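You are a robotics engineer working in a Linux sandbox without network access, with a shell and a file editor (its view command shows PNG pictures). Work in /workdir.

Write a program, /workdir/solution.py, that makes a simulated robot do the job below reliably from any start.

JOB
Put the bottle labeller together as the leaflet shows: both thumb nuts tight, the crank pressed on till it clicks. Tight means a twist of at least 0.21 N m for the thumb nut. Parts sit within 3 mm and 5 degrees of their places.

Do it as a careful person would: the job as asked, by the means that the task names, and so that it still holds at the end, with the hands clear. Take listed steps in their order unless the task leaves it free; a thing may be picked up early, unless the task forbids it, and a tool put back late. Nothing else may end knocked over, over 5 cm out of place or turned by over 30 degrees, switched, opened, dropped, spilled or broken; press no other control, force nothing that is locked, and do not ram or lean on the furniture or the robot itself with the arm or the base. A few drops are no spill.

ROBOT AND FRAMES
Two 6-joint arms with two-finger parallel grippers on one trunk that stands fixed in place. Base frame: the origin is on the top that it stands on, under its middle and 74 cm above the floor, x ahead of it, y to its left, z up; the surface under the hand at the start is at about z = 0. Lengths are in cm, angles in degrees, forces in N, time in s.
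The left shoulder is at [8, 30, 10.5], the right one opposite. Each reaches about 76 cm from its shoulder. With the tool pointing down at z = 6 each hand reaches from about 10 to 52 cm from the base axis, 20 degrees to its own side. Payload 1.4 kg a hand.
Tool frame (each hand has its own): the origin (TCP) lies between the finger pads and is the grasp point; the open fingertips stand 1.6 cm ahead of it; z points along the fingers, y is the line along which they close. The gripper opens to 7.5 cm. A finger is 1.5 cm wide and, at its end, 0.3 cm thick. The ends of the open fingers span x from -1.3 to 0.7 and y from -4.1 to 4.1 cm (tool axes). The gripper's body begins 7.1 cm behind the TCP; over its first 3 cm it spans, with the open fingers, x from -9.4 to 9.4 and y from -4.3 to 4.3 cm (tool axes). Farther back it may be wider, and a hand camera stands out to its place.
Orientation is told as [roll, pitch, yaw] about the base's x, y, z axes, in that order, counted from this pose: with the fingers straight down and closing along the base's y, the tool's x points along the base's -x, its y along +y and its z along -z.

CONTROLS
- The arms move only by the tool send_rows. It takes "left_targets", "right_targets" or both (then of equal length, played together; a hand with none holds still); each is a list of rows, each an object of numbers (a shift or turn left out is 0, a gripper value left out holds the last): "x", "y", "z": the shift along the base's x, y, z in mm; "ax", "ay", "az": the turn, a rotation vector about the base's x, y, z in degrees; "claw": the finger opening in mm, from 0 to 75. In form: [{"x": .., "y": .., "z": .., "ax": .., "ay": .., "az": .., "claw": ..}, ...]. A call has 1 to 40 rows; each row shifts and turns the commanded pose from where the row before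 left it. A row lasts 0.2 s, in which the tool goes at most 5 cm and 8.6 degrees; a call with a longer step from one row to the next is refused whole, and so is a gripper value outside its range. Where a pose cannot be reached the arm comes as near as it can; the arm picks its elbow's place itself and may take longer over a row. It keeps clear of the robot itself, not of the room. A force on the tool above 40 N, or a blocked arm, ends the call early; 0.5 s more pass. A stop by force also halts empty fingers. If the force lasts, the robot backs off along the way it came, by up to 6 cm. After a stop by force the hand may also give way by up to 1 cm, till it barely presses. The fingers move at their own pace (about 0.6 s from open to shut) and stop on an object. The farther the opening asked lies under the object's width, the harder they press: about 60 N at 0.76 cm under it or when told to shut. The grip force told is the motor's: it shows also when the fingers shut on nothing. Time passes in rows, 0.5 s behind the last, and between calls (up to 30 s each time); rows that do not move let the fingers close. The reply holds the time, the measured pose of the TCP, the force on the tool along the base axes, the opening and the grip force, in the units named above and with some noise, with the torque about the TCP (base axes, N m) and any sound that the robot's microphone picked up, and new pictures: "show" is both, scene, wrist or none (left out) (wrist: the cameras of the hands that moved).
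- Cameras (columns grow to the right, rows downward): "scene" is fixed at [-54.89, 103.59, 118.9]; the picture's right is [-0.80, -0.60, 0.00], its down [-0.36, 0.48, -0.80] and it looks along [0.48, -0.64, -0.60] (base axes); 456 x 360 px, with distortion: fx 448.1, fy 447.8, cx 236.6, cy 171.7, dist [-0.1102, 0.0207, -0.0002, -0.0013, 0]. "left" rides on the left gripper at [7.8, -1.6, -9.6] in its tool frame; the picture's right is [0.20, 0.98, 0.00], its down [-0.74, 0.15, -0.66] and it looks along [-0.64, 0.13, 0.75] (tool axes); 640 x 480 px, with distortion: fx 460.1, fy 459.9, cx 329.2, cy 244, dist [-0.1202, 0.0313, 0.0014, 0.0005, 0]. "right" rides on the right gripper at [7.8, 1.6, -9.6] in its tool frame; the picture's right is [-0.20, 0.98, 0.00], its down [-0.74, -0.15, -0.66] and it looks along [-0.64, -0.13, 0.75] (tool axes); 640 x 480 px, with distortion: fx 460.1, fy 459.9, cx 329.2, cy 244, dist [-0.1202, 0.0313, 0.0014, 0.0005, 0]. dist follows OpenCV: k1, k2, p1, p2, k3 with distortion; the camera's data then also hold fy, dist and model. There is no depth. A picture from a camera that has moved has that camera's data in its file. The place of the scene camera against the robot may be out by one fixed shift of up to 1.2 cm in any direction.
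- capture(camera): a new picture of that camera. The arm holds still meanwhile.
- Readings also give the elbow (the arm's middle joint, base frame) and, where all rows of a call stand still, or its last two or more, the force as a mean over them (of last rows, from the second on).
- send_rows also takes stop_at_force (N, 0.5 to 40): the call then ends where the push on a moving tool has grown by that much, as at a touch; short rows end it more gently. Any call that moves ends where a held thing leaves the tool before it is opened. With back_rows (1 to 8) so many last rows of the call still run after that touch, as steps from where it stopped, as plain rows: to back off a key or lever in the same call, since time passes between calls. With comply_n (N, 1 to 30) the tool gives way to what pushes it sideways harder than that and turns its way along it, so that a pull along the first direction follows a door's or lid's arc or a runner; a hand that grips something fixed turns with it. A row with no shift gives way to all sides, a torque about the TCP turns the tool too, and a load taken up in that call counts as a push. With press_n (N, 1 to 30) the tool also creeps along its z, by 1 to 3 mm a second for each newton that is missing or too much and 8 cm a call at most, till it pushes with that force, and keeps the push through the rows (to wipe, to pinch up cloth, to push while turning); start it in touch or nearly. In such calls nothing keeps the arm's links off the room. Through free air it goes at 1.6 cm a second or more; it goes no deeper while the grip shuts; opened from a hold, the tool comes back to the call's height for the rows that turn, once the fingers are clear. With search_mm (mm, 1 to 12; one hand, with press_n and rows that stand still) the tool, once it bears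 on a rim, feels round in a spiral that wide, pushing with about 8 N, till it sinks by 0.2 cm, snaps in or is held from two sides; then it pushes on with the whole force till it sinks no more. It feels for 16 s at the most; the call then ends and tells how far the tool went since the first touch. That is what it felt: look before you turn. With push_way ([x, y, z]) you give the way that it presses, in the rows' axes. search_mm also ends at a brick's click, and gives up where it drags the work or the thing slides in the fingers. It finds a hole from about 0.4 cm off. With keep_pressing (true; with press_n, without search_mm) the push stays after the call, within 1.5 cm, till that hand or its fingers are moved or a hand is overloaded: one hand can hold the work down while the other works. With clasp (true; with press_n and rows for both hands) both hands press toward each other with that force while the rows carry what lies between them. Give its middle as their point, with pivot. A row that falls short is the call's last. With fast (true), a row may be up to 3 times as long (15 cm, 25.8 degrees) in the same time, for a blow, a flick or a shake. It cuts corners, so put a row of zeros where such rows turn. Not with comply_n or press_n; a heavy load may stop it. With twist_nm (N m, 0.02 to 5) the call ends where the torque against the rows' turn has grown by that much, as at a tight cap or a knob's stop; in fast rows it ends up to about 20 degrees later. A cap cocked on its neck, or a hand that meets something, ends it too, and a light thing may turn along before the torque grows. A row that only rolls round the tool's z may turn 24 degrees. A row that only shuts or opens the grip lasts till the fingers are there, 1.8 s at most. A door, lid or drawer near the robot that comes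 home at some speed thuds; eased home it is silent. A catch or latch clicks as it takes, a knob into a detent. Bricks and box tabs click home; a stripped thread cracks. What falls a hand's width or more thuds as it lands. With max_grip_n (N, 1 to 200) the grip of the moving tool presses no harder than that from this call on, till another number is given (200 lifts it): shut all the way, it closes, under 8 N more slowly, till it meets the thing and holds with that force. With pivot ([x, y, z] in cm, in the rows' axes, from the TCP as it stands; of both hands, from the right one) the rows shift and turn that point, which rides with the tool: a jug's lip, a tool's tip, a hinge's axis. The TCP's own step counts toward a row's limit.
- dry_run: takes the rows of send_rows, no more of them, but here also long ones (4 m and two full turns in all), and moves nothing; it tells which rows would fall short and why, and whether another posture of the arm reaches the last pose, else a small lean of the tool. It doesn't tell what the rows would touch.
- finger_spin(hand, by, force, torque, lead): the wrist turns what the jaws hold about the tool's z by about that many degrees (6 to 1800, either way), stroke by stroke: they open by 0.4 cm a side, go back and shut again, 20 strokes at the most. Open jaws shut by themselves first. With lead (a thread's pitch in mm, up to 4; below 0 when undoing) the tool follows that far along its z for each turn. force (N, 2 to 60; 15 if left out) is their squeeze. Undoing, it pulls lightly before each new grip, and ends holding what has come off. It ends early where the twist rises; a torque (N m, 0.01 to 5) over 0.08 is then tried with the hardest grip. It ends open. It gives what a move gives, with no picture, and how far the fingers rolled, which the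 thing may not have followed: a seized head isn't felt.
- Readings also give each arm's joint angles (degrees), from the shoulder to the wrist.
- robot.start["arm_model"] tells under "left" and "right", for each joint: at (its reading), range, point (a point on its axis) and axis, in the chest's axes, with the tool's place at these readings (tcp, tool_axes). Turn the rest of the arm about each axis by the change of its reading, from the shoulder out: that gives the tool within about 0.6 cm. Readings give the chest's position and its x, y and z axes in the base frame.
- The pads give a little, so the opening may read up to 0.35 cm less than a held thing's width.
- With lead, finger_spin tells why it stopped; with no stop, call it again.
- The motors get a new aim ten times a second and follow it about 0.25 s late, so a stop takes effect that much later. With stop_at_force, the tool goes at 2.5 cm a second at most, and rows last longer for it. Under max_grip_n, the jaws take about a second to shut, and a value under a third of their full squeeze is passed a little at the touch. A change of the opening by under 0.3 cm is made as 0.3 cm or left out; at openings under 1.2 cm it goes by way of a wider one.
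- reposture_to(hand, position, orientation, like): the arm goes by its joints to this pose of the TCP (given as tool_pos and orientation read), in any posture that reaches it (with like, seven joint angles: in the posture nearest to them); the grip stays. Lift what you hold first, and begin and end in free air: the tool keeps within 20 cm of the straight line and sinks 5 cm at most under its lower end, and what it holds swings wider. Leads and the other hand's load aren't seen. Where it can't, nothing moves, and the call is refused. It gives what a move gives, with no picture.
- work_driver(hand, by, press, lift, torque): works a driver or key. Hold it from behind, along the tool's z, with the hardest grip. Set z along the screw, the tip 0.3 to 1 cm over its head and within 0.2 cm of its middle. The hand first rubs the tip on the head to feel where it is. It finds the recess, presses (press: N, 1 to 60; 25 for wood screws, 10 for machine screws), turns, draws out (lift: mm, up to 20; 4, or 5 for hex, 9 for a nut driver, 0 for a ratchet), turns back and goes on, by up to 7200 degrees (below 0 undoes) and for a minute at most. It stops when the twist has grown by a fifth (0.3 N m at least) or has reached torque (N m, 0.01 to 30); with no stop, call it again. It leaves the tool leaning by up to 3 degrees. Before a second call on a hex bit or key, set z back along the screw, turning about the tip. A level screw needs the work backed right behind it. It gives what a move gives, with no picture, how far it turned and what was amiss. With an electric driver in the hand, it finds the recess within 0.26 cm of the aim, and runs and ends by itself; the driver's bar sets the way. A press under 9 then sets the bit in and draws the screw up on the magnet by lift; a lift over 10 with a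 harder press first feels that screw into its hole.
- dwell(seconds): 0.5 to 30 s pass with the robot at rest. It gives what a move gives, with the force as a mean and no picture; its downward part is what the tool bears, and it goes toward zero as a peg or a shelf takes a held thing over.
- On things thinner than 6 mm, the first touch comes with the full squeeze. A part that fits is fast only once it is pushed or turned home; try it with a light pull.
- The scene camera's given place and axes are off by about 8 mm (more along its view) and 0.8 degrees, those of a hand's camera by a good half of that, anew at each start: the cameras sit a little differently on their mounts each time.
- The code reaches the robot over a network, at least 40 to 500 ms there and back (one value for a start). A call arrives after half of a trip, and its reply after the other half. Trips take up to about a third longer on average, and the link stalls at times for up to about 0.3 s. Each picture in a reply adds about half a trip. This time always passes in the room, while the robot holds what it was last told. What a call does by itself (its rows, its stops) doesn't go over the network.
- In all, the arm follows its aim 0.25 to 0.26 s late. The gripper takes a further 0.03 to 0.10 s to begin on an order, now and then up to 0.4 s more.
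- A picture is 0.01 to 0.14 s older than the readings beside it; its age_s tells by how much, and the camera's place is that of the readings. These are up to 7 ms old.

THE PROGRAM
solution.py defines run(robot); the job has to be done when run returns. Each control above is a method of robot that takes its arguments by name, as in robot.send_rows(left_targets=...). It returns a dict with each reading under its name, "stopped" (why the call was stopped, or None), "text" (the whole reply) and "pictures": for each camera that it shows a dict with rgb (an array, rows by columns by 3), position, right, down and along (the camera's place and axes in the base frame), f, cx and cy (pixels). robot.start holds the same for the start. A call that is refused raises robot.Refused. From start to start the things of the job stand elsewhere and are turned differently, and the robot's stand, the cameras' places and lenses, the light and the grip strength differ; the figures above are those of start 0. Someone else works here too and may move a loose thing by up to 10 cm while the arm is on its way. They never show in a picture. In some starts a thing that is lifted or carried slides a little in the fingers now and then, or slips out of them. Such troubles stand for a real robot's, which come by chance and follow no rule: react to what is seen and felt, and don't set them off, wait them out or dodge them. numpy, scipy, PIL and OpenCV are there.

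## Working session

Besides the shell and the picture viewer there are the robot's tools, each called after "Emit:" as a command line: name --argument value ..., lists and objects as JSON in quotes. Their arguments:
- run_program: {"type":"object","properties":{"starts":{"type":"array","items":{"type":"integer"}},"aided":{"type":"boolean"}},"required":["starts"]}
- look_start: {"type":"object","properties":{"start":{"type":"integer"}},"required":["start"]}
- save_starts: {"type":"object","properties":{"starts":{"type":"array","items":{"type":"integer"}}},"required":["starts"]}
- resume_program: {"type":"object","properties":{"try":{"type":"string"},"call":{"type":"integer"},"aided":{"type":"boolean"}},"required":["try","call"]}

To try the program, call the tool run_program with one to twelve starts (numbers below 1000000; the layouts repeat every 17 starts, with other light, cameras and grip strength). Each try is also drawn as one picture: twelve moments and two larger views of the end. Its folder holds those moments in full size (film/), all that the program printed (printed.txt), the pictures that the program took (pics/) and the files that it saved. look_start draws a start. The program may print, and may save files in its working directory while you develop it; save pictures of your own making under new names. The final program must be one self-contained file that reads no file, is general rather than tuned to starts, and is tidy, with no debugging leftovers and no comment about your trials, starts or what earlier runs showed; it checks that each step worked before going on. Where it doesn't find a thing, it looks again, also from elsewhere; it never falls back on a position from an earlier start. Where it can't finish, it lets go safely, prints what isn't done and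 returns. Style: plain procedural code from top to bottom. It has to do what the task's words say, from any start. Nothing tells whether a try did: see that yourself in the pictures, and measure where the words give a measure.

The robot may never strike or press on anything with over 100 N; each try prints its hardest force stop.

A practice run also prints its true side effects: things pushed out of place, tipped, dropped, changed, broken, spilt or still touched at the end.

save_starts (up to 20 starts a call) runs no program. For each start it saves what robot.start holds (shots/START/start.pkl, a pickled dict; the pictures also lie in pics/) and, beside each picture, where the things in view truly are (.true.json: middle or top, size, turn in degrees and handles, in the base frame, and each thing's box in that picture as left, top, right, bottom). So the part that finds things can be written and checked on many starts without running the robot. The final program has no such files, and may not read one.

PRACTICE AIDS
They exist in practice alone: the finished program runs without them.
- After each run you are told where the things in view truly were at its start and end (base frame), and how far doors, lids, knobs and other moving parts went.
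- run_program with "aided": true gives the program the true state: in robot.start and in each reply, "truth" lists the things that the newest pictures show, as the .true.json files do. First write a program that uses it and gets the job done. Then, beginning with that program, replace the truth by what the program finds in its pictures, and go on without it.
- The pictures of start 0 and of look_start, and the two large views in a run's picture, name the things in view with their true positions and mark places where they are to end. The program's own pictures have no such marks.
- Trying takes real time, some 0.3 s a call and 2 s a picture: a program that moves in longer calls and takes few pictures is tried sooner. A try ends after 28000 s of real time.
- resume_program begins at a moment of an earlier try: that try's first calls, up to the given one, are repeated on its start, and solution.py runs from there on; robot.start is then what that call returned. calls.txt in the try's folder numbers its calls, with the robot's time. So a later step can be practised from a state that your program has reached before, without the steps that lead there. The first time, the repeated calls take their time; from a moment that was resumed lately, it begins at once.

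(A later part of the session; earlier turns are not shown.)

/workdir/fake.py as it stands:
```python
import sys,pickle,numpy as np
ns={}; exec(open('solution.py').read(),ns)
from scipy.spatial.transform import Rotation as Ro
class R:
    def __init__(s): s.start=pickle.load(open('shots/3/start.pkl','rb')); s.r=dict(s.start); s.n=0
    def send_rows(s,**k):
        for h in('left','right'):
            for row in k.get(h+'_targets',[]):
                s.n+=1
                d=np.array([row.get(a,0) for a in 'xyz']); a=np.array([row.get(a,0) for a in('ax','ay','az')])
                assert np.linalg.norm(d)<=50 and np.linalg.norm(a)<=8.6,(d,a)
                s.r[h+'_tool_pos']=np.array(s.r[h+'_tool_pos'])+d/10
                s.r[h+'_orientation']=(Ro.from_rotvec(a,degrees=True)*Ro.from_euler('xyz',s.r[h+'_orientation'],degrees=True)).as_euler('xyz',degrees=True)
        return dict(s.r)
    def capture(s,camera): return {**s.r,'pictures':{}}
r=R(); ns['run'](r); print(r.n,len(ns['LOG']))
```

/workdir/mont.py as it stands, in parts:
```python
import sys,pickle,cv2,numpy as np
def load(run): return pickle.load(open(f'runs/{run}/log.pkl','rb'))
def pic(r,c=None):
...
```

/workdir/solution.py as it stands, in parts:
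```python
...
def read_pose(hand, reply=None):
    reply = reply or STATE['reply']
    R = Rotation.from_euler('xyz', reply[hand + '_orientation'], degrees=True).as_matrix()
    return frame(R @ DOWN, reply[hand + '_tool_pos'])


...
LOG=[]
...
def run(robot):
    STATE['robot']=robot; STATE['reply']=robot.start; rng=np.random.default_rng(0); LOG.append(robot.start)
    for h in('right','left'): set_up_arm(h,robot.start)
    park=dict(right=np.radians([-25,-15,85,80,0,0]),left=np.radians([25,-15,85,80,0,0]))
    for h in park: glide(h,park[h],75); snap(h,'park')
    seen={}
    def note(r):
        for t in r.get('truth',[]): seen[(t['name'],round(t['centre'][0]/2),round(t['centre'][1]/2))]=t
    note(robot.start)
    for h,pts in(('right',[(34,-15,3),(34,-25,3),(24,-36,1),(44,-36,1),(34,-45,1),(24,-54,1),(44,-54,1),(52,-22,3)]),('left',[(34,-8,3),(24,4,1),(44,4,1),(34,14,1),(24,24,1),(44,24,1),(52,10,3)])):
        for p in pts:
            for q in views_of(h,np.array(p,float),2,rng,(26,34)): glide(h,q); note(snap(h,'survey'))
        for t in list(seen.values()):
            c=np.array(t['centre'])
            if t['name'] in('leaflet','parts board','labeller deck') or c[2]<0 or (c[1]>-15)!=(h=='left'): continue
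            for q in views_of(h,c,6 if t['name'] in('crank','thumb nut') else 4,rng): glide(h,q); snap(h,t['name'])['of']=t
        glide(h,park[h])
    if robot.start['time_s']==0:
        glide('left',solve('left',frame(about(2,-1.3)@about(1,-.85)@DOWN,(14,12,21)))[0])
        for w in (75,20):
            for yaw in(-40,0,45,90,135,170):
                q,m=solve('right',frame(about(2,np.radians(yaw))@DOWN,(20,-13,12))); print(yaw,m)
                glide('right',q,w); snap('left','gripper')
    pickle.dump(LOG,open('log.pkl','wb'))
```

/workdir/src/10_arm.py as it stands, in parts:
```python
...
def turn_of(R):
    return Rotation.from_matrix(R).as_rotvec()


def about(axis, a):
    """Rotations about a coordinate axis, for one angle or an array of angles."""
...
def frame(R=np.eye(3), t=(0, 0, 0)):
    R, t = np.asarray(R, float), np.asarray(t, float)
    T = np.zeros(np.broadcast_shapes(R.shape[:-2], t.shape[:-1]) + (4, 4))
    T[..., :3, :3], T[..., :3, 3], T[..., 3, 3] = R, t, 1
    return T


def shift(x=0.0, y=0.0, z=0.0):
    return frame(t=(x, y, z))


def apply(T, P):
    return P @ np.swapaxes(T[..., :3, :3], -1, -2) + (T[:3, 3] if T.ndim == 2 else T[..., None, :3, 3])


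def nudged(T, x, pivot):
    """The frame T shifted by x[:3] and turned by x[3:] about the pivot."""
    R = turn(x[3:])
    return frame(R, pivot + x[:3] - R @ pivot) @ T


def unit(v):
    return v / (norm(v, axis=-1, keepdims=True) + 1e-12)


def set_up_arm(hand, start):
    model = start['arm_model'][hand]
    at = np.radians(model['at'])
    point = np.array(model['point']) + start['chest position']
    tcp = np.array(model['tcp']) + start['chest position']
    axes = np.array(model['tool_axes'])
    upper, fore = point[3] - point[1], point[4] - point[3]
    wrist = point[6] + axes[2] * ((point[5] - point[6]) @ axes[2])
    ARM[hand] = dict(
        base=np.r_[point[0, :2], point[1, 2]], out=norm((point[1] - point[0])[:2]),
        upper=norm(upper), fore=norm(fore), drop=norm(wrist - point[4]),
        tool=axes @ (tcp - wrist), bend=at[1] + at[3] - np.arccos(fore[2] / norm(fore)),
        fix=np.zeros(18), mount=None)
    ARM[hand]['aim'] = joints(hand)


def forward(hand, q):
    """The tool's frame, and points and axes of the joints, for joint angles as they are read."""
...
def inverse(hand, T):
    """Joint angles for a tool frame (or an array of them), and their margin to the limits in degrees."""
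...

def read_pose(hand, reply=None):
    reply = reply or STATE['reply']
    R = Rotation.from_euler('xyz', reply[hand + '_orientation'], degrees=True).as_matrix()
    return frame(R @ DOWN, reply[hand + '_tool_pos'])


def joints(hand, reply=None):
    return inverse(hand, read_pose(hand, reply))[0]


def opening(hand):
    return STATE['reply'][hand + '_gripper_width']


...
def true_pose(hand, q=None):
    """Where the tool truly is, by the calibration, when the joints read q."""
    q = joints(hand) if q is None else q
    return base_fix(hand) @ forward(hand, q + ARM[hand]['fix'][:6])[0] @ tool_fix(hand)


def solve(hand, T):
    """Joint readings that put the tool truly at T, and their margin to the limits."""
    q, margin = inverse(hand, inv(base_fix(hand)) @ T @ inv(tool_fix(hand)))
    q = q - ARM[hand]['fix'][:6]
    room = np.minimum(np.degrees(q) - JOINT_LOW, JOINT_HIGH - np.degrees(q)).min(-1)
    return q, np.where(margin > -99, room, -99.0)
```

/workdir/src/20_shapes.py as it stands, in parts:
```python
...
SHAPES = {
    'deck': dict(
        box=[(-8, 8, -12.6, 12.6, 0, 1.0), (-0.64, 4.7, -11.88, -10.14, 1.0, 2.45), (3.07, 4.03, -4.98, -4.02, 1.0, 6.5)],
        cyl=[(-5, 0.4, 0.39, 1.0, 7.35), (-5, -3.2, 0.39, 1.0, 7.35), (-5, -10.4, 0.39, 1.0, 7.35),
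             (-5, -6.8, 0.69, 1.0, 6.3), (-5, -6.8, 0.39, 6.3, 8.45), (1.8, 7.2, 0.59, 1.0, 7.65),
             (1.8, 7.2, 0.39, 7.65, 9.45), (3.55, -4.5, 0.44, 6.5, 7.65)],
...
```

View /workdir/pics/m.png

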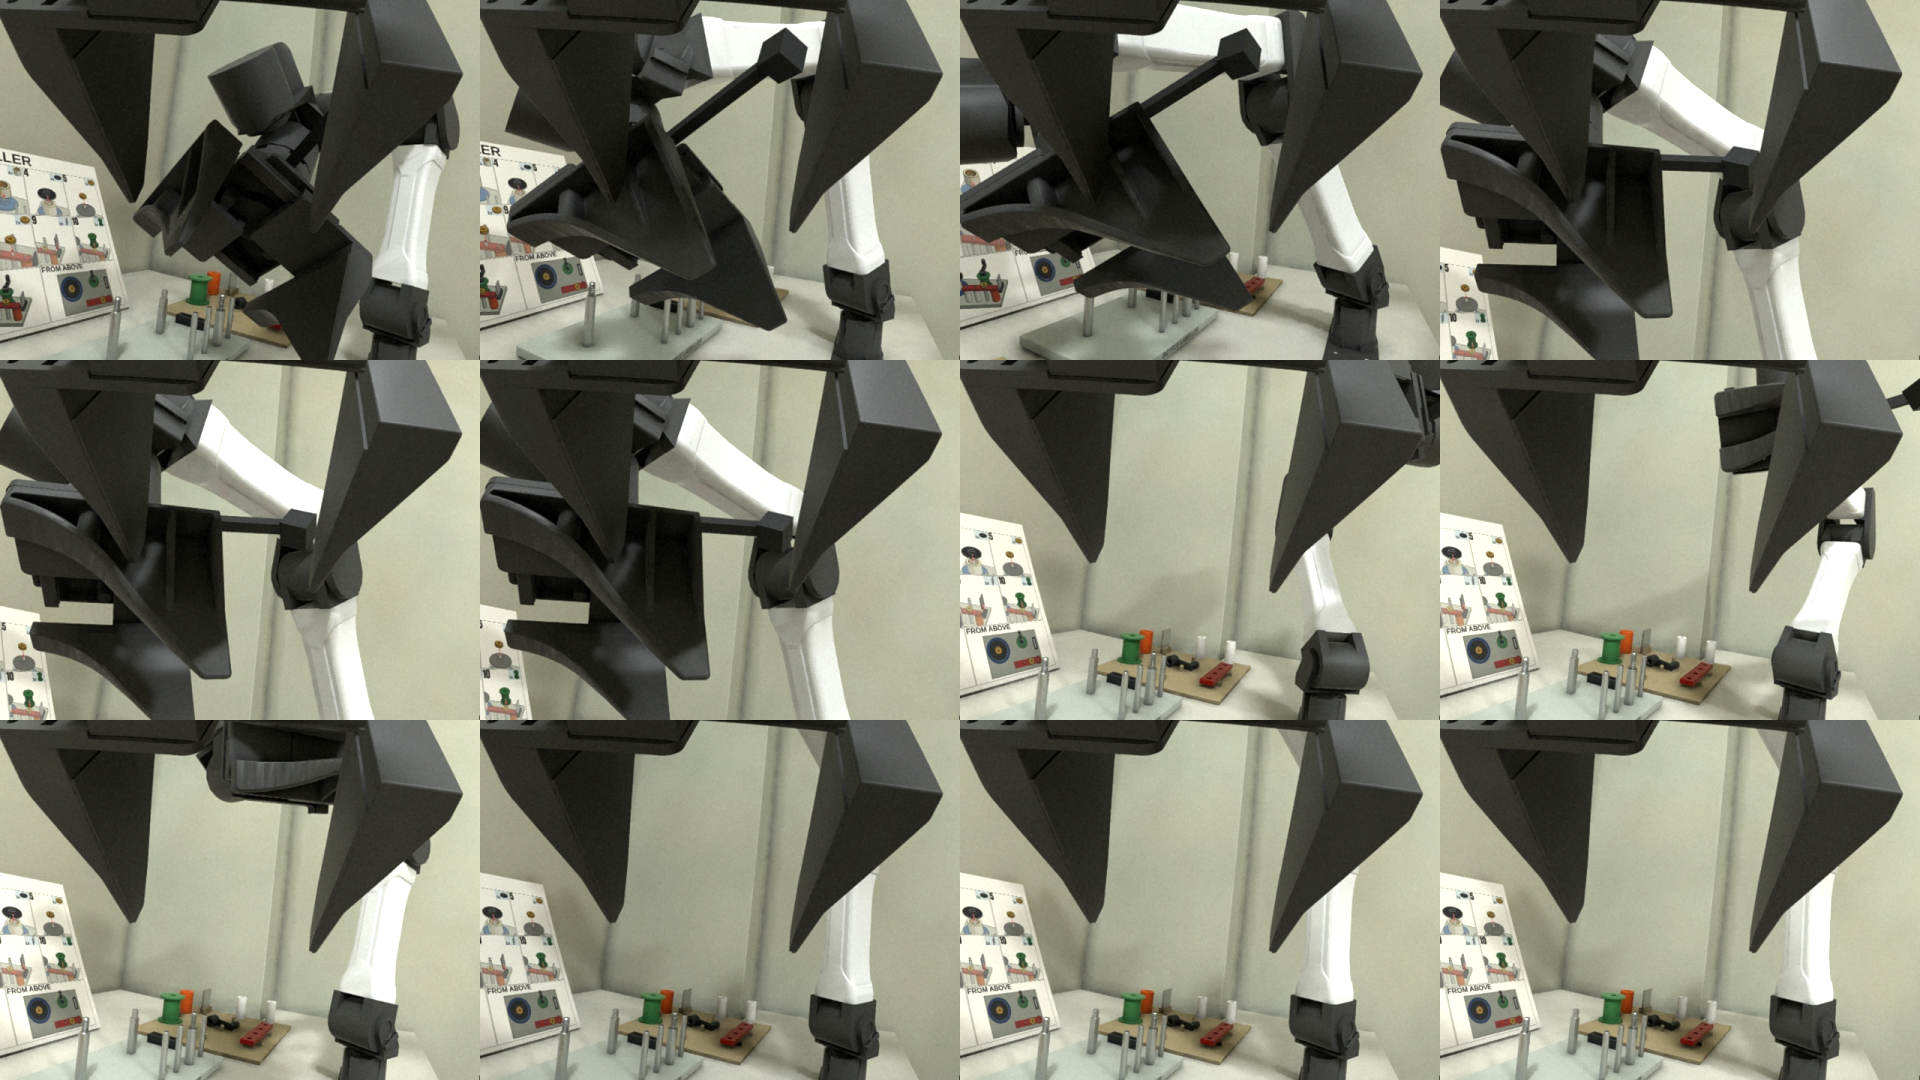

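```bash
cd /workdir; cat > t8.py <<'E'
import sys,pickle,numpy as np
np.set_printoptions(precision=1,suppress=True,linewidth=200)
for run in('007_start14','007_start8'):
    ns={}; exec(open(f'runs/{run}/solution.py').read().replace("pickle.dump(LOG,open('log.pkl','wb'))","pass"),ns)
    L=pickle.load(open(f'runs/{run}/log.pkl','rb'))
    class Stop(Exception): pass
    class R:
        start=L[0]; i=0
        def send_rows(s,**k): return L[s.i]
        def capture(s,camera):
            s.i+=1; r=L[s.i]; q=ns['joints'](camera,r); a=ns['ARM'][camera]['aim']
            if np.abs(q-a).max()>.05:
                print(run,s.i,r['tag'],r['time_s'],'aim',np.degrees(a),'got',np.degrees(q),'prev',np.degrees(ns['joints'](camera,L[s.i-1])),r[camera+'_tool_pos'],r[camera+'_orientation'])
                print(ns['apply'](ns['forward'](camera,a)[0],ns['HP']).T); print(ns['forward'](camera,a)[1]); print(r['text'][:600])
                raise Stop
            return r
    try: ns['run'](R())
    except Stop: pass
E
python3 t8.py
```

```text
Traceback (most recent call last):
  File "/workdir/t8.py", line 17, in <module>
    try: ns['run'](R())
         ~~~~~~~~~^^^^^
  File "<string>", line 197, in run
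  File "<string>", line 179, in snap
  File "/workdir/t8.py", line 11, in capture
    s.i+=1; r=L[s.i]; q=ns['joints'](camera,r); a=ns['ARM'][camera]['aim']
                        ~~~~~~~~~~~~^^^^^^^^^^
  File "<string>", line 126, in joints
  File "<string>", line 121, in read_pose
KeyError: 'right_orientation'
```

```bash
cd /workdir; python3 - <<'E'
import pickle
L=pickle.load(open('runs/007_start14/log.pkl','rb'))
print(L[1].keys()); print(L[1]['text'][:900]); print(L[1]['pictures']['right'].keys())
E
```

```text
dict_keys(['stopped', 'text', 'taken', 'truth', 'pictures', 'tag', 'hand'])
taken
dict_keys(['position', 'right', 'down', 'along', 'f', 'cx', 'cy', 'fy', 'dist', 'model', 'age_s', 'rgb'])
```

```bash
cd /workdir; cat > t8.py <<'E'
import sys,pickle,numpy as np
np.set_printoptions(precision=1,suppress=True,linewidth=200)
for run in('007_start14','007_start8'):
    ns={}; exec(open(f'runs/{run}/solution.py').read().replace("pickle.dump(LOG,open('log.pkl','wb'))","pass"),ns)
    L=pickle.load(open(f'runs/{run}/log.pkl','rb'))
    class Stop(Exception): pass
    def J(h,r):
        p=r['pictures'][h]; T=ns['frame'](np.array([p['right'],p['down'],p['along']]).T,p['position'])@np.linalg.inv(ns['mount0'](h,L[0])); return ns['inverse'](h,T)[0]
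    class R:
        start=L[0]; i=0
        def send_rows(s,**k): return L[s.i]
        def capture(s,camera):
            s.i+=1; r=L[s.i]; q=J(camera,r); a=ns['ARM'][camera]['aim']
            if np.abs(q-a).max()>.05:
                print(run,s.i,r['tag'],'aim',np.degrees(a),'got',np.degrees(q),'prev',np.degrees(J(camera,L[s.i-1])))
                for z in(J(camera,L[s.i-1]),a): print(ns['apply'](ns['forward'](camera,z)[0],ns['HP']).T); print(ns['forward'](camera,z)[1].T)
                raise Stop
            return r
    try: ns['run'](R())
    except Stop: pass
E
python3 t8.py
```

```text
007_start14 7 survey aim [-10.1 -30.8 125.4  78.8   7.2 -84.7] got [ -9.  -39.6 135.9  59.4 -16.4  -3.3] prev [ -9.  -41.3 137.1  56.6 -20.9  11.5]
[[ 24.5  23.3  29.2  27.3  11.3  10.   20.8  18.6  25.   23.1  12.5  10.6  19.2  17.3]
 [-21.8 -29.  -25.2 -36.1 -21.3 -28.5 -21.6 -34.2 -27.4 -38.2 -26.4 -37.2 -30.8 -41.6]
 [ 12.1   8.9  22.9  18.1  16.1  12.9  20.4  14.8  29.4  24.5  32.   27.2  39.3  34.4]]
[[  6.    8.   -9.2  15.4  18.8  18.8]
 [-30.  -30.3 -27.6 -31.5 -32.1 -32.1]
 [ 10.5  10.5  30.3  33.9  27.3  27.3]]
[[ 16.6  24.3  16.6  28.1  13.   20.6  13.   26.4  15.8  27.3  12.3  23.8  14.7  26.2]
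 [-38.3 -40.4 -27.7 -30.9 -46.4 -48.5 -36.3 -39.9 -26.9 -30.1 -35.3 -38.5 -25.2 -28.4]
 [ 11.9  12.9  18.   19.6  22.5  23.5  20.   21.7  26.   27.5  35.   36.5  37.8  39.3]]
[[  6.    8.   -5.3  19.2  20.   20. ]
 [-30.  -30.4 -28.  -32.4 -32.5 -32.5]
 [ 10.5  10.5  33.2  37.2  29.8  29.8]]
007_start8 7 survey aim [-10.1 -30.7 125.5  78.7   7.2 -84.7] got [ -9.  -39.3 135.5  59.6 -16.7  -3.8] prev [ -8.7 -41.  136.7  56.4 -20.8  12. ]
[[ 24.7  23.4  29.4  27.5  11.4  10.1  21.   18.7  25.1  23.2  12.7  10.7  19.3  17.4]
 [-21.8 -29.  -25.2 -36.  -21.2 -28.4 -21.5 -34.1 -27.3 -38.1 -26.3 -37.2 -30.8 -41.6]
 [ 12.3   9.   23.1  18.2  16.3  13.   20.6  14.9  29.5  24.7  32.2  27.3  39.4  34.6]]
[[  6.    8.   -9.2  15.5  19.   19. ]
 [-30.  -30.3 -27.7 -31.5 -32.  -32. ]
 [ 10.5  10.5  30.4  34.   27.4  27.4]]
[[ 16.6  24.3  16.6  28.1  13.   20.6  13.   26.4  15.8  27.3  12.3  23.8  14.7  26.2]
 [-38.3 -40.4 -27.7 -30.8 -46.4 -48.5 -36.2 -39.9 -26.9 -30.1 -35.3 -38.5 -25.2 -28.3]
 [ 11.8  12.9  18.   19.5  22.5  23.5  19.9  21.7  25.9  27.4  35.   36.5  37.8  39.3]]
[[  6.    7.9  -5.3  19.2  20.   20. ]
 [-30.  -30.4 -28.  -32.4 -32.5 -32.5]
 [ 10.5  10.5  33.2  37.2  29.8  29.8]]
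```

```bash
cd /workdir
cat > src/00_head.py <<'E'
"""Puts the bottle labeller together, in the order of its leaflet.

Lengths are in cm and angles in radians. Things are found by fitting the edges of their shapes to the
pictures of the hand cameras; the same pictures calibrate the arms against the deck and the boards.
"""
import cv2
import numpy as np
from numpy.linalg import inv, norm
from scipy.optimize import least_squares
from scipy.spatial import ConvexHull
from scipy.spatial.transform import Rotation

DOWN = np.diag([-1.0, 1.0, -1.0])
UP = np.array([0.0, 0.0, 1.0])
MIDDLE = np.array([32.0, 0.0, 0.0])
JOINT_LOW = np.array([-140, -80, 32, -88, -84, -118])
JOINT_HIGH = np.array([140, 112, 165, 88, 84, 118])
PARKED = {'right': np.radians([-22, -18, 88, 78, 0, 0]), 'left': np.radians([35, -18, 88, 78, 0, 0])}
ARM, THINGS, STATE = {}, {}, {}
E
python3 - <<'E'
s=open('/workdir/src/10_arm.py').read()
s=s.replace("""        fix=np.zeros(18), mount=None)
    ARM[hand]['aim'] = joints(hand)""","""        fix=np.zeros(18), load=None)
    told = inv(read_pose(hand)) @ camera_pose(start['pictures'][hand])
    ARM[hand].update(aim=joints(hand), told=told, mount=told)""")
s=s.replace('''def read_pose(hand, reply=None):
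    reply = reply or STATE['reply']
''','''def camera_pose(picture):
    axes = np.array([picture['right'], picture['down'], picture['along']]).T
    return frame(Rotation.from_matrix(axes).as_matrix(), picture['position'])


def read_pose(hand):
    reply = STATE['reply']
''').replace('''def joints(hand, reply=None):
    return inverse(hand, read_pose(hand, reply))[0]''','''def joints(hand):
    return inverse(hand, read_pose(hand))[0]''')
open('/workdir/src/10_arm.py','w').write(s)
E
cat > src/30_space.py <<'E'


# ---------------------------------------------------------------- free space

def shape_of(name):
    return SHAPES[name.rstrip(' 12')]


def corners(shape):
    """Points round the rims of a shape's solids."""
    if 'corners' not in shape:
        points = []
        for x, y, r, z0, z1 in shape.get('cyl', []):
            a = np.linspace(0, 2 * np.pi, 8 + 4 * int(r), endpoint=False)
            points += [(x + r * np.cos(b), y + r * np.sin(b), z) for b in a for z in (z0, z1)]
        for x0, x1, y0, y1, z0, z1 in shape.get('box', []):
            points += [(x, y, z) for x in np.linspace(x0, x1, 3) for y in np.linspace(y0, y1, 5) for z in (z0, z1)]
        shape['corners'] = np.array(points)
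    return shape['corners']


def middle_of(shape):
    return (corners(shape).min(0) + corners(shape).max(0)) / 2


def centre(name):
    return apply(THINGS[name], middle_of(shape_of(name)))


def gap_to_shape(shape, Q):
    gaps = []
    for x, y, r, z0, z1 in shape.get('cyl', []):
        gaps.append(np.c_[np.hypot(Q[:, 0] - x, Q[:, 1] - y) - r, np.maximum(z0 - Q[:, 2], Q[:, 2] - z1)])
    for box in shape.get('box', []):
        gaps.append(np.maximum(box[0::2] - Q, Q - box[1::2]))
    return np.min([norm(np.maximum(g, 0), axis=1) + np.minimum(g.max(1), 0) for g in gaps], 0)


def gap_to_things(P, skip=()):
    """Distance from each point to the table and to the things on it, exact up to 6 cm."""
    flat = P.reshape(-1, 3)
    gaps = flat[:, 2] - STATE['unseen height']
    for name, T in THINGS.items():
        if name not in skip:
            rim = apply(T, corners(shape_of(name)))
            low = np.flatnonzero(flat[:, 2] < rim[:, 2].max() + 6)
            near = low[(np.abs(flat[low, :2] - rim[:, :2].mean(0)) < np.ptp(rim[:, :2], axis=0) / 2 + 7).all(1)]
            if len(near):
                gaps[near] = np.minimum(gaps[near], gap_to_shape(shape_of(name), apply(inv(T), flat[near])))
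    return gaps.reshape(P.shape[:-1])


def gap_to_room(P):
    """Distance to the walls on the right, to the posts of the robot and to where the leaflet may be."""
    x, y, z = P[..., 0], P[..., 1], P[..., 2]
    gaps = [y + 70, np.maximum(y - STATE['wall'], 27 - x), np.hypot(x - 1, y) - 7]
    gaps += [np.maximum(np.hypot(x - a['base'][0], y - a['base'][1]) - 6.5, z - 15) for a in ARM.values()]
    if 'leaflet' not in THINGS:
        gaps.append(np.maximum(0.8 * (47 - x) + 0.58 * z, -37 - y))
    return np.min(gaps, 0)


def finger_balls():
    """Balls (x, y, z, r) that fill one finger, whose pad lies in the plane y = 0."""
    balls, z = [], 1.45
    while z > -7:
        r = np.interp(-z, [-1.6, 1.1, 5], [0.15, 0.39, 1.2])
        back = np.interp(-z, [-1.6, 1.3, 3.1, 5, 6.5], [-0.3, -3.0, -4.7, -7.6, -9.4])
        count = int((0.68 - back) / max(0.4, 1.7 * r)) + 1
        balls += [(x, r, z, r + 0.03 * (1.45 - z)) for x in np.linspace(back + r, 0.68 - r, count)]
        z -= max(0.4, 1.5 * r)
    return np.array(balls)


FINGER_BALLS = finger_balls()
BODY_BALLS = np.array([(x, y, -9.0, 2.3) for x in (-7.6, -4.4, -1.2) for y in (-3, 0, 3)]
                      + [(-4.4, 0, -13, 4.2), (-4.4, 0, -17, 4.5), (-4.4, 0, -21, 5)])


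def hand_balls(hand, width):
    finger = FINGER_BALLS + (0, width / 2, 0, 0)
    eye = ARM[hand]['mount'][:3, 3]
    stalk = [np.r_[eye + (0.5, 0, -0.5), 2.2], np.r_[eye - (2.5, 0, 0), 1.2], np.r_[eye - (5, 0, 0), 1.2]]
    return np.vstack([finger, finger * (1, -1, 1, 1), BODY_BALLS, stalk])


def clearance(hand, q, width, skip=(), load=None):
    """The least gap round the hand, and round the points of its load, at each of the postures q."""
    balls = hand_balls(hand, width)
    if load is not None:
        balls = np.vstack([balls, np.c_[load, np.zeros(len(load))]])
    P = apply(true_pose(hand, q), balls[:, :3])
    links = forward(hand, q)[1]
    shoulder, upper = links[:, None, 1], links[:, None, 2] - links[:, None, 1]
    along = np.clip(((P - shoulder) * upper).sum(-1) / (upper * upper).sum(-1), 0, 1)
    to_arm = norm(P - shoulder - along[..., None] * upper, axis=-1) - 4
    gaps = np.minimum(np.minimum(gap_to_things(P, skip), gap_to_room(P)), to_arm) - balls[:, 3]
    return np.minimum(gaps.min(1), gap_to_room(links[:, 3]) - 5)
E
cat > src/40_moves.py <<'E'


# ---------------------------------------------------------------- moving

class Trouble(Exception):
    """A step did not go as planned; the scene has to be looked at again."""


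def call(control, **arguments):
    STATE['reply'] = getattr(STATE['robot'], control)(**arguments)
    return STATE['reply']


def send(hand, path, claw=None, **options):
    """Plays a path of joint aims as rows. Returns whether it ran to its end."""
    path = np.vstack([ARM[hand]['aim'], path])
    T = forward(hand, path)[0]
    steps = np.c_[10 * np.diff(T[:, :3, 3], axis=0),
                  np.degrees(turn_of(T[1:, :3, :3] @ np.swapaxes(T[:-1, :3, :3], 1, 2)))]
    rows = [dict(zip(('x', 'y', 'z', 'ax', 'ay', 'az'), step.tolist())) for step in steps]
    if claw is not None:
        rows[0]['claw'] = float(np.clip(10 * claw, 0, 75))
    for first in range(0, len(rows), 40):
        reply = call('send_rows', **{hand + '_targets': rows[first:first + 40]}, **options)
        if reply['stopped'] or any('out of reach' in key for key in reply):
            ARM[hand]['aim'] = joints(hand)
            return False
    ARM[hand]['aim'] = path[-1]
    return True


def set_claw(hand, width, **options):
    send(hand, [ARM[hand]['aim']] * 2, claw=width, **options)


def paced(hand, knots):
    """A path through these postures, in rows that start and end gently."""
    dense = np.vstack([np.linspace(a, b, 12)[1:] for a, b in zip(knots[:-1], knots[1:])])
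    dense = np.vstack([knots[0], dense])
    T = forward(hand, dense)[0]
    swing = norm(turn_of(T[1:, :3, :3] @ np.swapaxes(T[:-1, :3, :3], 1, 2)), axis=1)
    effort = np.maximum(norm(np.diff(T[:, :3, 3], axis=0), axis=1) / 2.0, swing / 0.085)
    effort = np.r_[0, np.cumsum(np.maximum(effort, np.abs(np.diff(dense, axis=0)).max(1) / 0.085) + 1e-6)]
    s = np.linspace(0, 1, int(1.1 * effort[-1]) + 3)[1:]
    s = (s * s * (3 - 2 * s) + s) / 2 * effort[-1]
    return np.stack([np.interp(s, effort, column) for column in dense.T], 1)


def load_points(hand):
    load = ARM[hand]['load']
    return None if load is None else apply(load['pose'], corners(shape_of(load['name'])))


def route(hand, goal, width):
    """A path to the goal posture that keeps clear of everything known, or None."""
    start, load, lift = ARM[hand]['aim'], load_points(hand), np.radians([0, -1, 0, 0, 0, 0])
    ends = clearance(hand, np.array([start, goal]), width, load=load)
    routes = [[start, start + a * lift, goal + b * lift, goal]
              for a, b in sorted(((a, b) for a in (0, 6, 13, 24) for b in (0, 6, 13, 24)), key=sum)]
    random = np.random.default_rng(0)
    for _ in range(60):
        via = (start + goal) / 2 + np.radians(random.normal([0, -15, 0, 0, 0, 0], [10, 15, 15, 15, 15, 15]))
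        via = np.clip(via, np.radians(JOINT_LOW + 5), np.radians(JOINT_HIGH - 5))
        routes.append([start, start + random.choice([0, 8]) * lift, via, goal + random.choice([0, 8]) * lift, goal])
    best, best_room = None, -np.inf
    for knots in routes:
        path = paced(hand, knots)
        T = forward(hand, np.vstack([start, path]))[0][:, :3, 3]
        needed = np.minimum(1.8, np.minimum(ends[0] + 0.15 * norm(T[1:] - T[0], axis=1),
                                            ends[1] + 0.15 * norm(T[1:] - T[-1], axis=1)) - 0.2)
        gaps = clearance(hand, path, width, load=load)
        room = (gaps - needed).min()
        if room >= 0:
            return path
        if room > best_room and gaps.min() > min(0.6, ends.min() - 0.2):
            best, best_room = path, room
    return best


def travel(hand, goal, claw=None):
    path = route(hand, goal, max(opening(hand), claw or 0))
    if path is None:
        raise Trouble('no free way for the %s hand' % hand)
    if not send(hand, path, claw):
        raise Trouble('the %s hand was stopped on its way' % hand)


def slide(hand, T, pace=1.0, **options):
    """Moves the tool in a straight line to the true pose T."""
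    here = true_pose(hand, ARM[hand]['aim'])
    way = np.r_[T[:3, 3] - here[:3, 3], turn_of(T[:3, :3] @ here[:3, :3].T)]
    count = int(max(norm(way[:3]) / pace, norm(way[3:]) / 0.05)) + 1
    poses = np.array([nudged(here, way * s, here[:3, 3]) for s in np.linspace(0, 1, count + 1)[1:]])
    q, margin = solve(hand, poses)
    if margin.min() < -1:
        raise Trouble('the %s hand cannot reach that far' % hand)
    return send(hand, q, **options)


def settle(hand, T, within=0.08, tries=5):
    """Corrects the aim till the soft joints have brought the tool to the true pose T."""
    goal = solve(hand, T)[0]
    for _ in range(tries):
        if norm(true_pose(hand)[:3, 3] - T[:3, 3]) < within:
            break
        send(hand, [ARM[hand]['aim'] + np.clip(0.8 * (goal - joints(hand)), -0.02, 0.02)])
E
cat > explore2.py <<'E'

import pickle
LOG=[]
def snap(h,tag):
    r=STATE['robot'].capture(camera=h); r['tag']=tag; r['hand']=h; r['read']={k:v for k,v in STATE['reply'].items() if k not in('pictures','truth','arm_model')}; LOG.append(r); return r
def views_of(h,p,n,rng,dist=(15,24)):
    M=ARM[h]['mount']; N=3000
    R=about(2,rng.uniform(-np.pi,np.pi,N))@about(0,rng.uniform(-.9,.9,N))@about(1,rng.uniform(-.6,1.0,N))@DOWN
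    d=rng.uniform(*dist,N); c=apply(M,unit(np.array([0,-.17,1]))*d[:,None])
    T=frame(R,p-(R@c[...,None])[...,0]); q,m=solve(h,T); ok=m>4
    q,T,d=q[ok],T[ok],d[ok]; e=unit((T@M)[:,:3,3]-p); k=(e[:,2]>.5)&(clearance(h,q,7.5)>1.8); q,e,d=q[k],e[k],d[k]; out=[]; c=-d*.03
    if not len(q): return []
    nov=np.full(len(q),.8)
    for i in range(n):
        j=(nov+c).argmax(); out.append(q[j]); nov=np.minimum(nov,norm(e-e[j],axis=1))
    return sorted(out,key=lambda q:q[5])
def glide(h,q,w=None):
    try: travel(h,q,w)
    except Trouble as e: print(e,STATE['reply']['stopped'],np.degrees(joints(h)).round(),np.degrees(q).round())
def run(robot):
    STATE.update({'robot':robot,'reply':robot.start,'wall':-59,'unseen height':6.5}); rng=np.random.default_rng(0); LOG.append(robot.start)
    for h in('right','left'): set_up_arm(h,robot.start)
    THINGS['deck']=shift(34.5,-15,0)
    for h in PARKED: glide(h,PARKED[h],7.5); snap(h,'park')
    seen={}
    def note(r):
        for t in r.get('truth',[]): seen[(t['name'],round(t['centre'][0]/2),round(t['centre'][1]/2))]=t
    note(robot.start)
    for h,pts in(('right',[(34,-15,3),(34,-25,3),(24,-36,1),(44,-36,1),(34,-45,1),(24,-54,1),(44,-54,1),(52,-22,3)]),('left',[(34,-8,3),(24,4,1),(44,4,1),(34,14,1),(24,24,1),(44,24,1),(52,10,3)])):
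        for p in pts:
            for q in views_of(h,np.array(p,float),2,rng,(26,34)): glide(h,q); note(snap(h,'survey'))
        for t in list(seen.values()):
            c=np.array(t['centre'])
            if t['name'] in('leaflet','parts board','labeller deck') or c[2]<0 or (c[1]>-15)!=(h=='left'): continue
            for q in views_of(h,c,6 if t['name'] in('crank','thumb nut') else 4,rng): glide(h,q); snap(h,t['name'])['of']=t
        glide(h,PARKED[h])
    glide('left',solve('left',frame(about(2,-1.3)@about(1,-.85)@DOWN,(14,15,22)))[0])
    for w in (7.5,2):
        for yaw in(0,45,90,135,170):
            q,m=solve('right',frame(about(2,np.radians(yaw))@DOWN,(21,-10,13)))
            glide('right',q,w); snap('left','gripper')
    pickle.dump(LOG,open('log.pkl','wb'))
E
cat src/00_head.py src/10_arm.py src/20_shapes.py src/30_space.py src/40_moves.py explore2.py > solution.py
cd /tmp && cp /workdir/solution.py . && time python3 /workdir/fake.py
```

```text
1250 43
real	0m1.443s
user	0m1.419s
sys	0m0.136s
```

Emit:
run_program --starts '[14,16,9]' --aided true

```text
start 14: the program ran to its end; ended at 586 s after 213 calls; force stops 0; side effects: none; picture: runs/008_start14/film.png
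truly, at the start (base frame, cm): reel plate middle [43.4, 20.3, 1.9], turned 79.0 degrees; label reel middle [24.7, 25.3, 3.1], turned 174.0 degrees; reel cover middle [36.5, 8.0, 1.9], turned -105.0 degrees; guide roller middle [26.9, -55.6, 3.3], turned -175.0 degrees; guide roller middle [33.8, -54.6, 3.3], turned 93.0 degrees; press roller middle [45.8, -49.6, 3.3], turned -24.0 degrees; bridge bar middle [25.6, -42.3, 2.0], turned -89.0 degrees; peel plate middle [42.3, -53.1, 3.6], turned -89.0 degrees; winding spool middle [44.4, -40.9, 3.5], turned -134.0 degrees; thumb nut middle [27.8, 11.0, 1.5], turned -129.0 degrees; thumb nut middle [48.5, 10.1, 0.7], turned 5.0 degrees; crank middle [34.0, -44.7, 1.8], turned 170.0 degrees; parts board middle [31.7, 16.5, 0.4], turned -105.0 degrees; parts board middle [34.7, -44.2, 1.1], turned -89.0 degrees; leaflet middle [61.3, -7.2, 13.3], turned -90.0 degrees
truly, at the end (base frame, cm): reel plate middle [43.4, 20.3, 1.9], turned 79.0 degrees; label reel middle [24.7, 25.3, 3.1], turned 174.0 degrees; guide roller middle [26.9, -55.6, 3.3], turned -175.0 degrees; guide roller middle [33.8, -54.6, 3.3], turned 93.0 degrees; press roller middle [45.8, -49.6, 3.3], turned -24.0 degrees; bridge bar middle [25.6, -42.3, 2.0], turned -89.0 degrees; peel plate middle [42.3, -53.1, 3.6], turned -89.0 degrees; winding spool middle [44.4, -40.9, 3.5], turned -134.0 degrees; thumb nut middle [48.5, 10.1, 0.7], turned 5.0 degrees; crank middle [34.0, -44.7, 1.8], turned 170.0 degrees; labeller deck middle [34.5, -15.0, 4.8], turned -90.0 degrees; parts board middle [31.7, 16.5, 0.4], turned -105.0 degrees; parts board middle [34.7, -44.2, 1.1], turned -89.0 degrees; leaflet middle [61.3, -7.2, 13.3], turned -90.0 degrees

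start 16: the program ran to its end; ended at 566 s after 209 calls; force stops 0; side effects: none; picture: runs/008_start16/film.png
truly, at the start (base frame, cm): reel plate middle [41.5, 24.0, 1.9], turned -114.0 degrees; label reel middle [26.3, 27.4, 3.1], turned 63.0 degrees; guide roller middle [36.6, -36.3, 3.3], turned -115.0 degrees; guide roller middle [29.5, -44.2, 3.3], turned -59.0 degrees; press roller middle [36.2, -53.5, 3.3], turned 118.0 degrees; bridge bar middle [25.3, -43.1, 2.0], turned -90.0 degrees; peel plate middle [41.8, -54.1, 3.6], turned -90.0 degrees; winding spool middle [25.2, -56.1, 3.5], turned -131.0 degrees; thumb nut middle [27.0, 2.4, 1.2], turned 170.0 degrees; thumb nut middle [21.4, 3.6, 1.1], turned -159.0 degrees; crank middle [38.4, -41.7, 1.8], turned -171.0 degrees; parts board middle [35.5, 15.4, 0.4], turned -93.0 degrees; parts board middle [34.3, -45.1, 1.1], turned -90.0 degrees; labeller deck middle [34.5, -15.0, 4.8], turned -90.0 degrees; leaflet middle [60.7, -9.6, 13.3], turned -92.0 degrees
truly, at the end (base frame, cm): reel plate middle [41.5, 24.0, 1.9], turned -114.0 degrees; label reel middle [26.3, 27.4, 3.1], turned 63.0 degrees; reel cover middle [36.3, 10.2, 1.9], turned 67.0 degrees; guide roller middle [36.6, -36.3, 3.3], turned -115.0 degrees; guide roller middle [29.5, -44.2, 3.3], turned -59.0 degrees; press roller middle [36.2, -53.5, 3.3], turned 118.0 degrees; bridge bar middle [25.3, -43.1, 2.0], turned -90.0 degrees; peel plate middle [41.8, -54.1, 3.6], turned -90.0 degrees; winding spool middle [25.2, -56.1, 3.5], turned -131.0 degrees; thumb nut middle [27.0, 2.4, 1.2], turned 170.0 degrees; thumb nut middle [21.4, 3.6, 1.1], turned -159.0 degrees; crank middle [38.4, -41.7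, 1.8], turned -171.0 degrees; labeller deck middle [34.5, -15.0, 4.8], turned -90.0 degrees; parts board middle [35.5, 15.4, 0.4], turned -93.0 degrees; parts board middle [34.3, -45.1, 1.1], turned -90.0 degrees; leaflet middle [60.7, -9.6, 13.3], turned -92.0 degrees

start 9: the program ran to its end; ended at 579 s after 212 calls; force stops 0; side effects: none; picture: runs/008_start9/film.png
truly, at the start (base frame, cm): reel plate middle [39.6, 26.2, 1.8], turned -129.0 degrees; label reel middle [21.5, 20.2, 3.1], turned 17.0 degrees; reel cover middle [41.2, 9.3, 1.9], turned -50.0 degrees; guide roller middle [29.3, -37.9, 3.3], turned -6.0 degrees; guide roller middle [51.0, -40.6, 1.1], turned -89.0 degrees; press roller middle [36.9, -50.7, 3.3], turned 127.0 degrees; bridge bar middle [25.5, -42.0, 2.0], turned -90.0 degrees; peel plate middle [42.0, -53.0, 3.6], turned -90.0 degrees; winding spool middle [40.3, -38.4, 3.5], turned 159.0 degrees; thumb nut middle [27.5, 13.2, 1.5], turned 90.0 degrees; thumb nut middle [30.9, 7.9, 1.5], turned -80.0 degrees; crank middle [40.5, -31.1, 1.4], turned -6.0 degrees; parts board middle [34.5, -44.0, 1.1], turned -90.0 degrees; parts board middle [33.4, 12.6, 0.4], turned -92.0 degrees; leaflet middle [58.4, 1.0, 13.3], turned -89.0 degrees; labeller deck middle [34.5, -15.0, 4.8], turned -90.0 degrees
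truly, at the end (base frame, cm): reel plate middle [39.6, 26.2, 1.8], turned -129.0 degrees; label reel middle [21.5, 20.2, 3.1], turned 17.0 degrees; reel cover middle [41.2, 9.3, 1.9], turned -50.0 degrees; guide roller middle [29.3, -37.9, 3.3], turned -6.0 degrees; guide roller middle [51.0, -40.6, 1.1], turned -89.0 degrees; press roller middle [36.9, -50.7, 3.3], turned 127.0 degrees; bridge bar middle [25.5, -42.0, 2.0], turned -90.0 degrees; peel plate middle [42.0, -53.0, 3.6], turned -90.0 degrees; winding spool middle [40.3, -38.4, 3.5], turned 159.0 degrees; thumb nut middle [30.9, 7.9, 1.5], turned -80.0 degrees; crank middle [40.5, -31.1, 1.4], turned -6.0 degrees; labeller deck middle [34.5, -15.0, 4.8], turned -90.0 degrees; parts board middle [33.4, 12.6, 0.4], turned -92.0 degrees; leaflet middle [58.4, 1.0, 13.3], turned -89.0 degrees; parts board middle [34.5, -44.0, 1.1], turned -90.0 degrees
```

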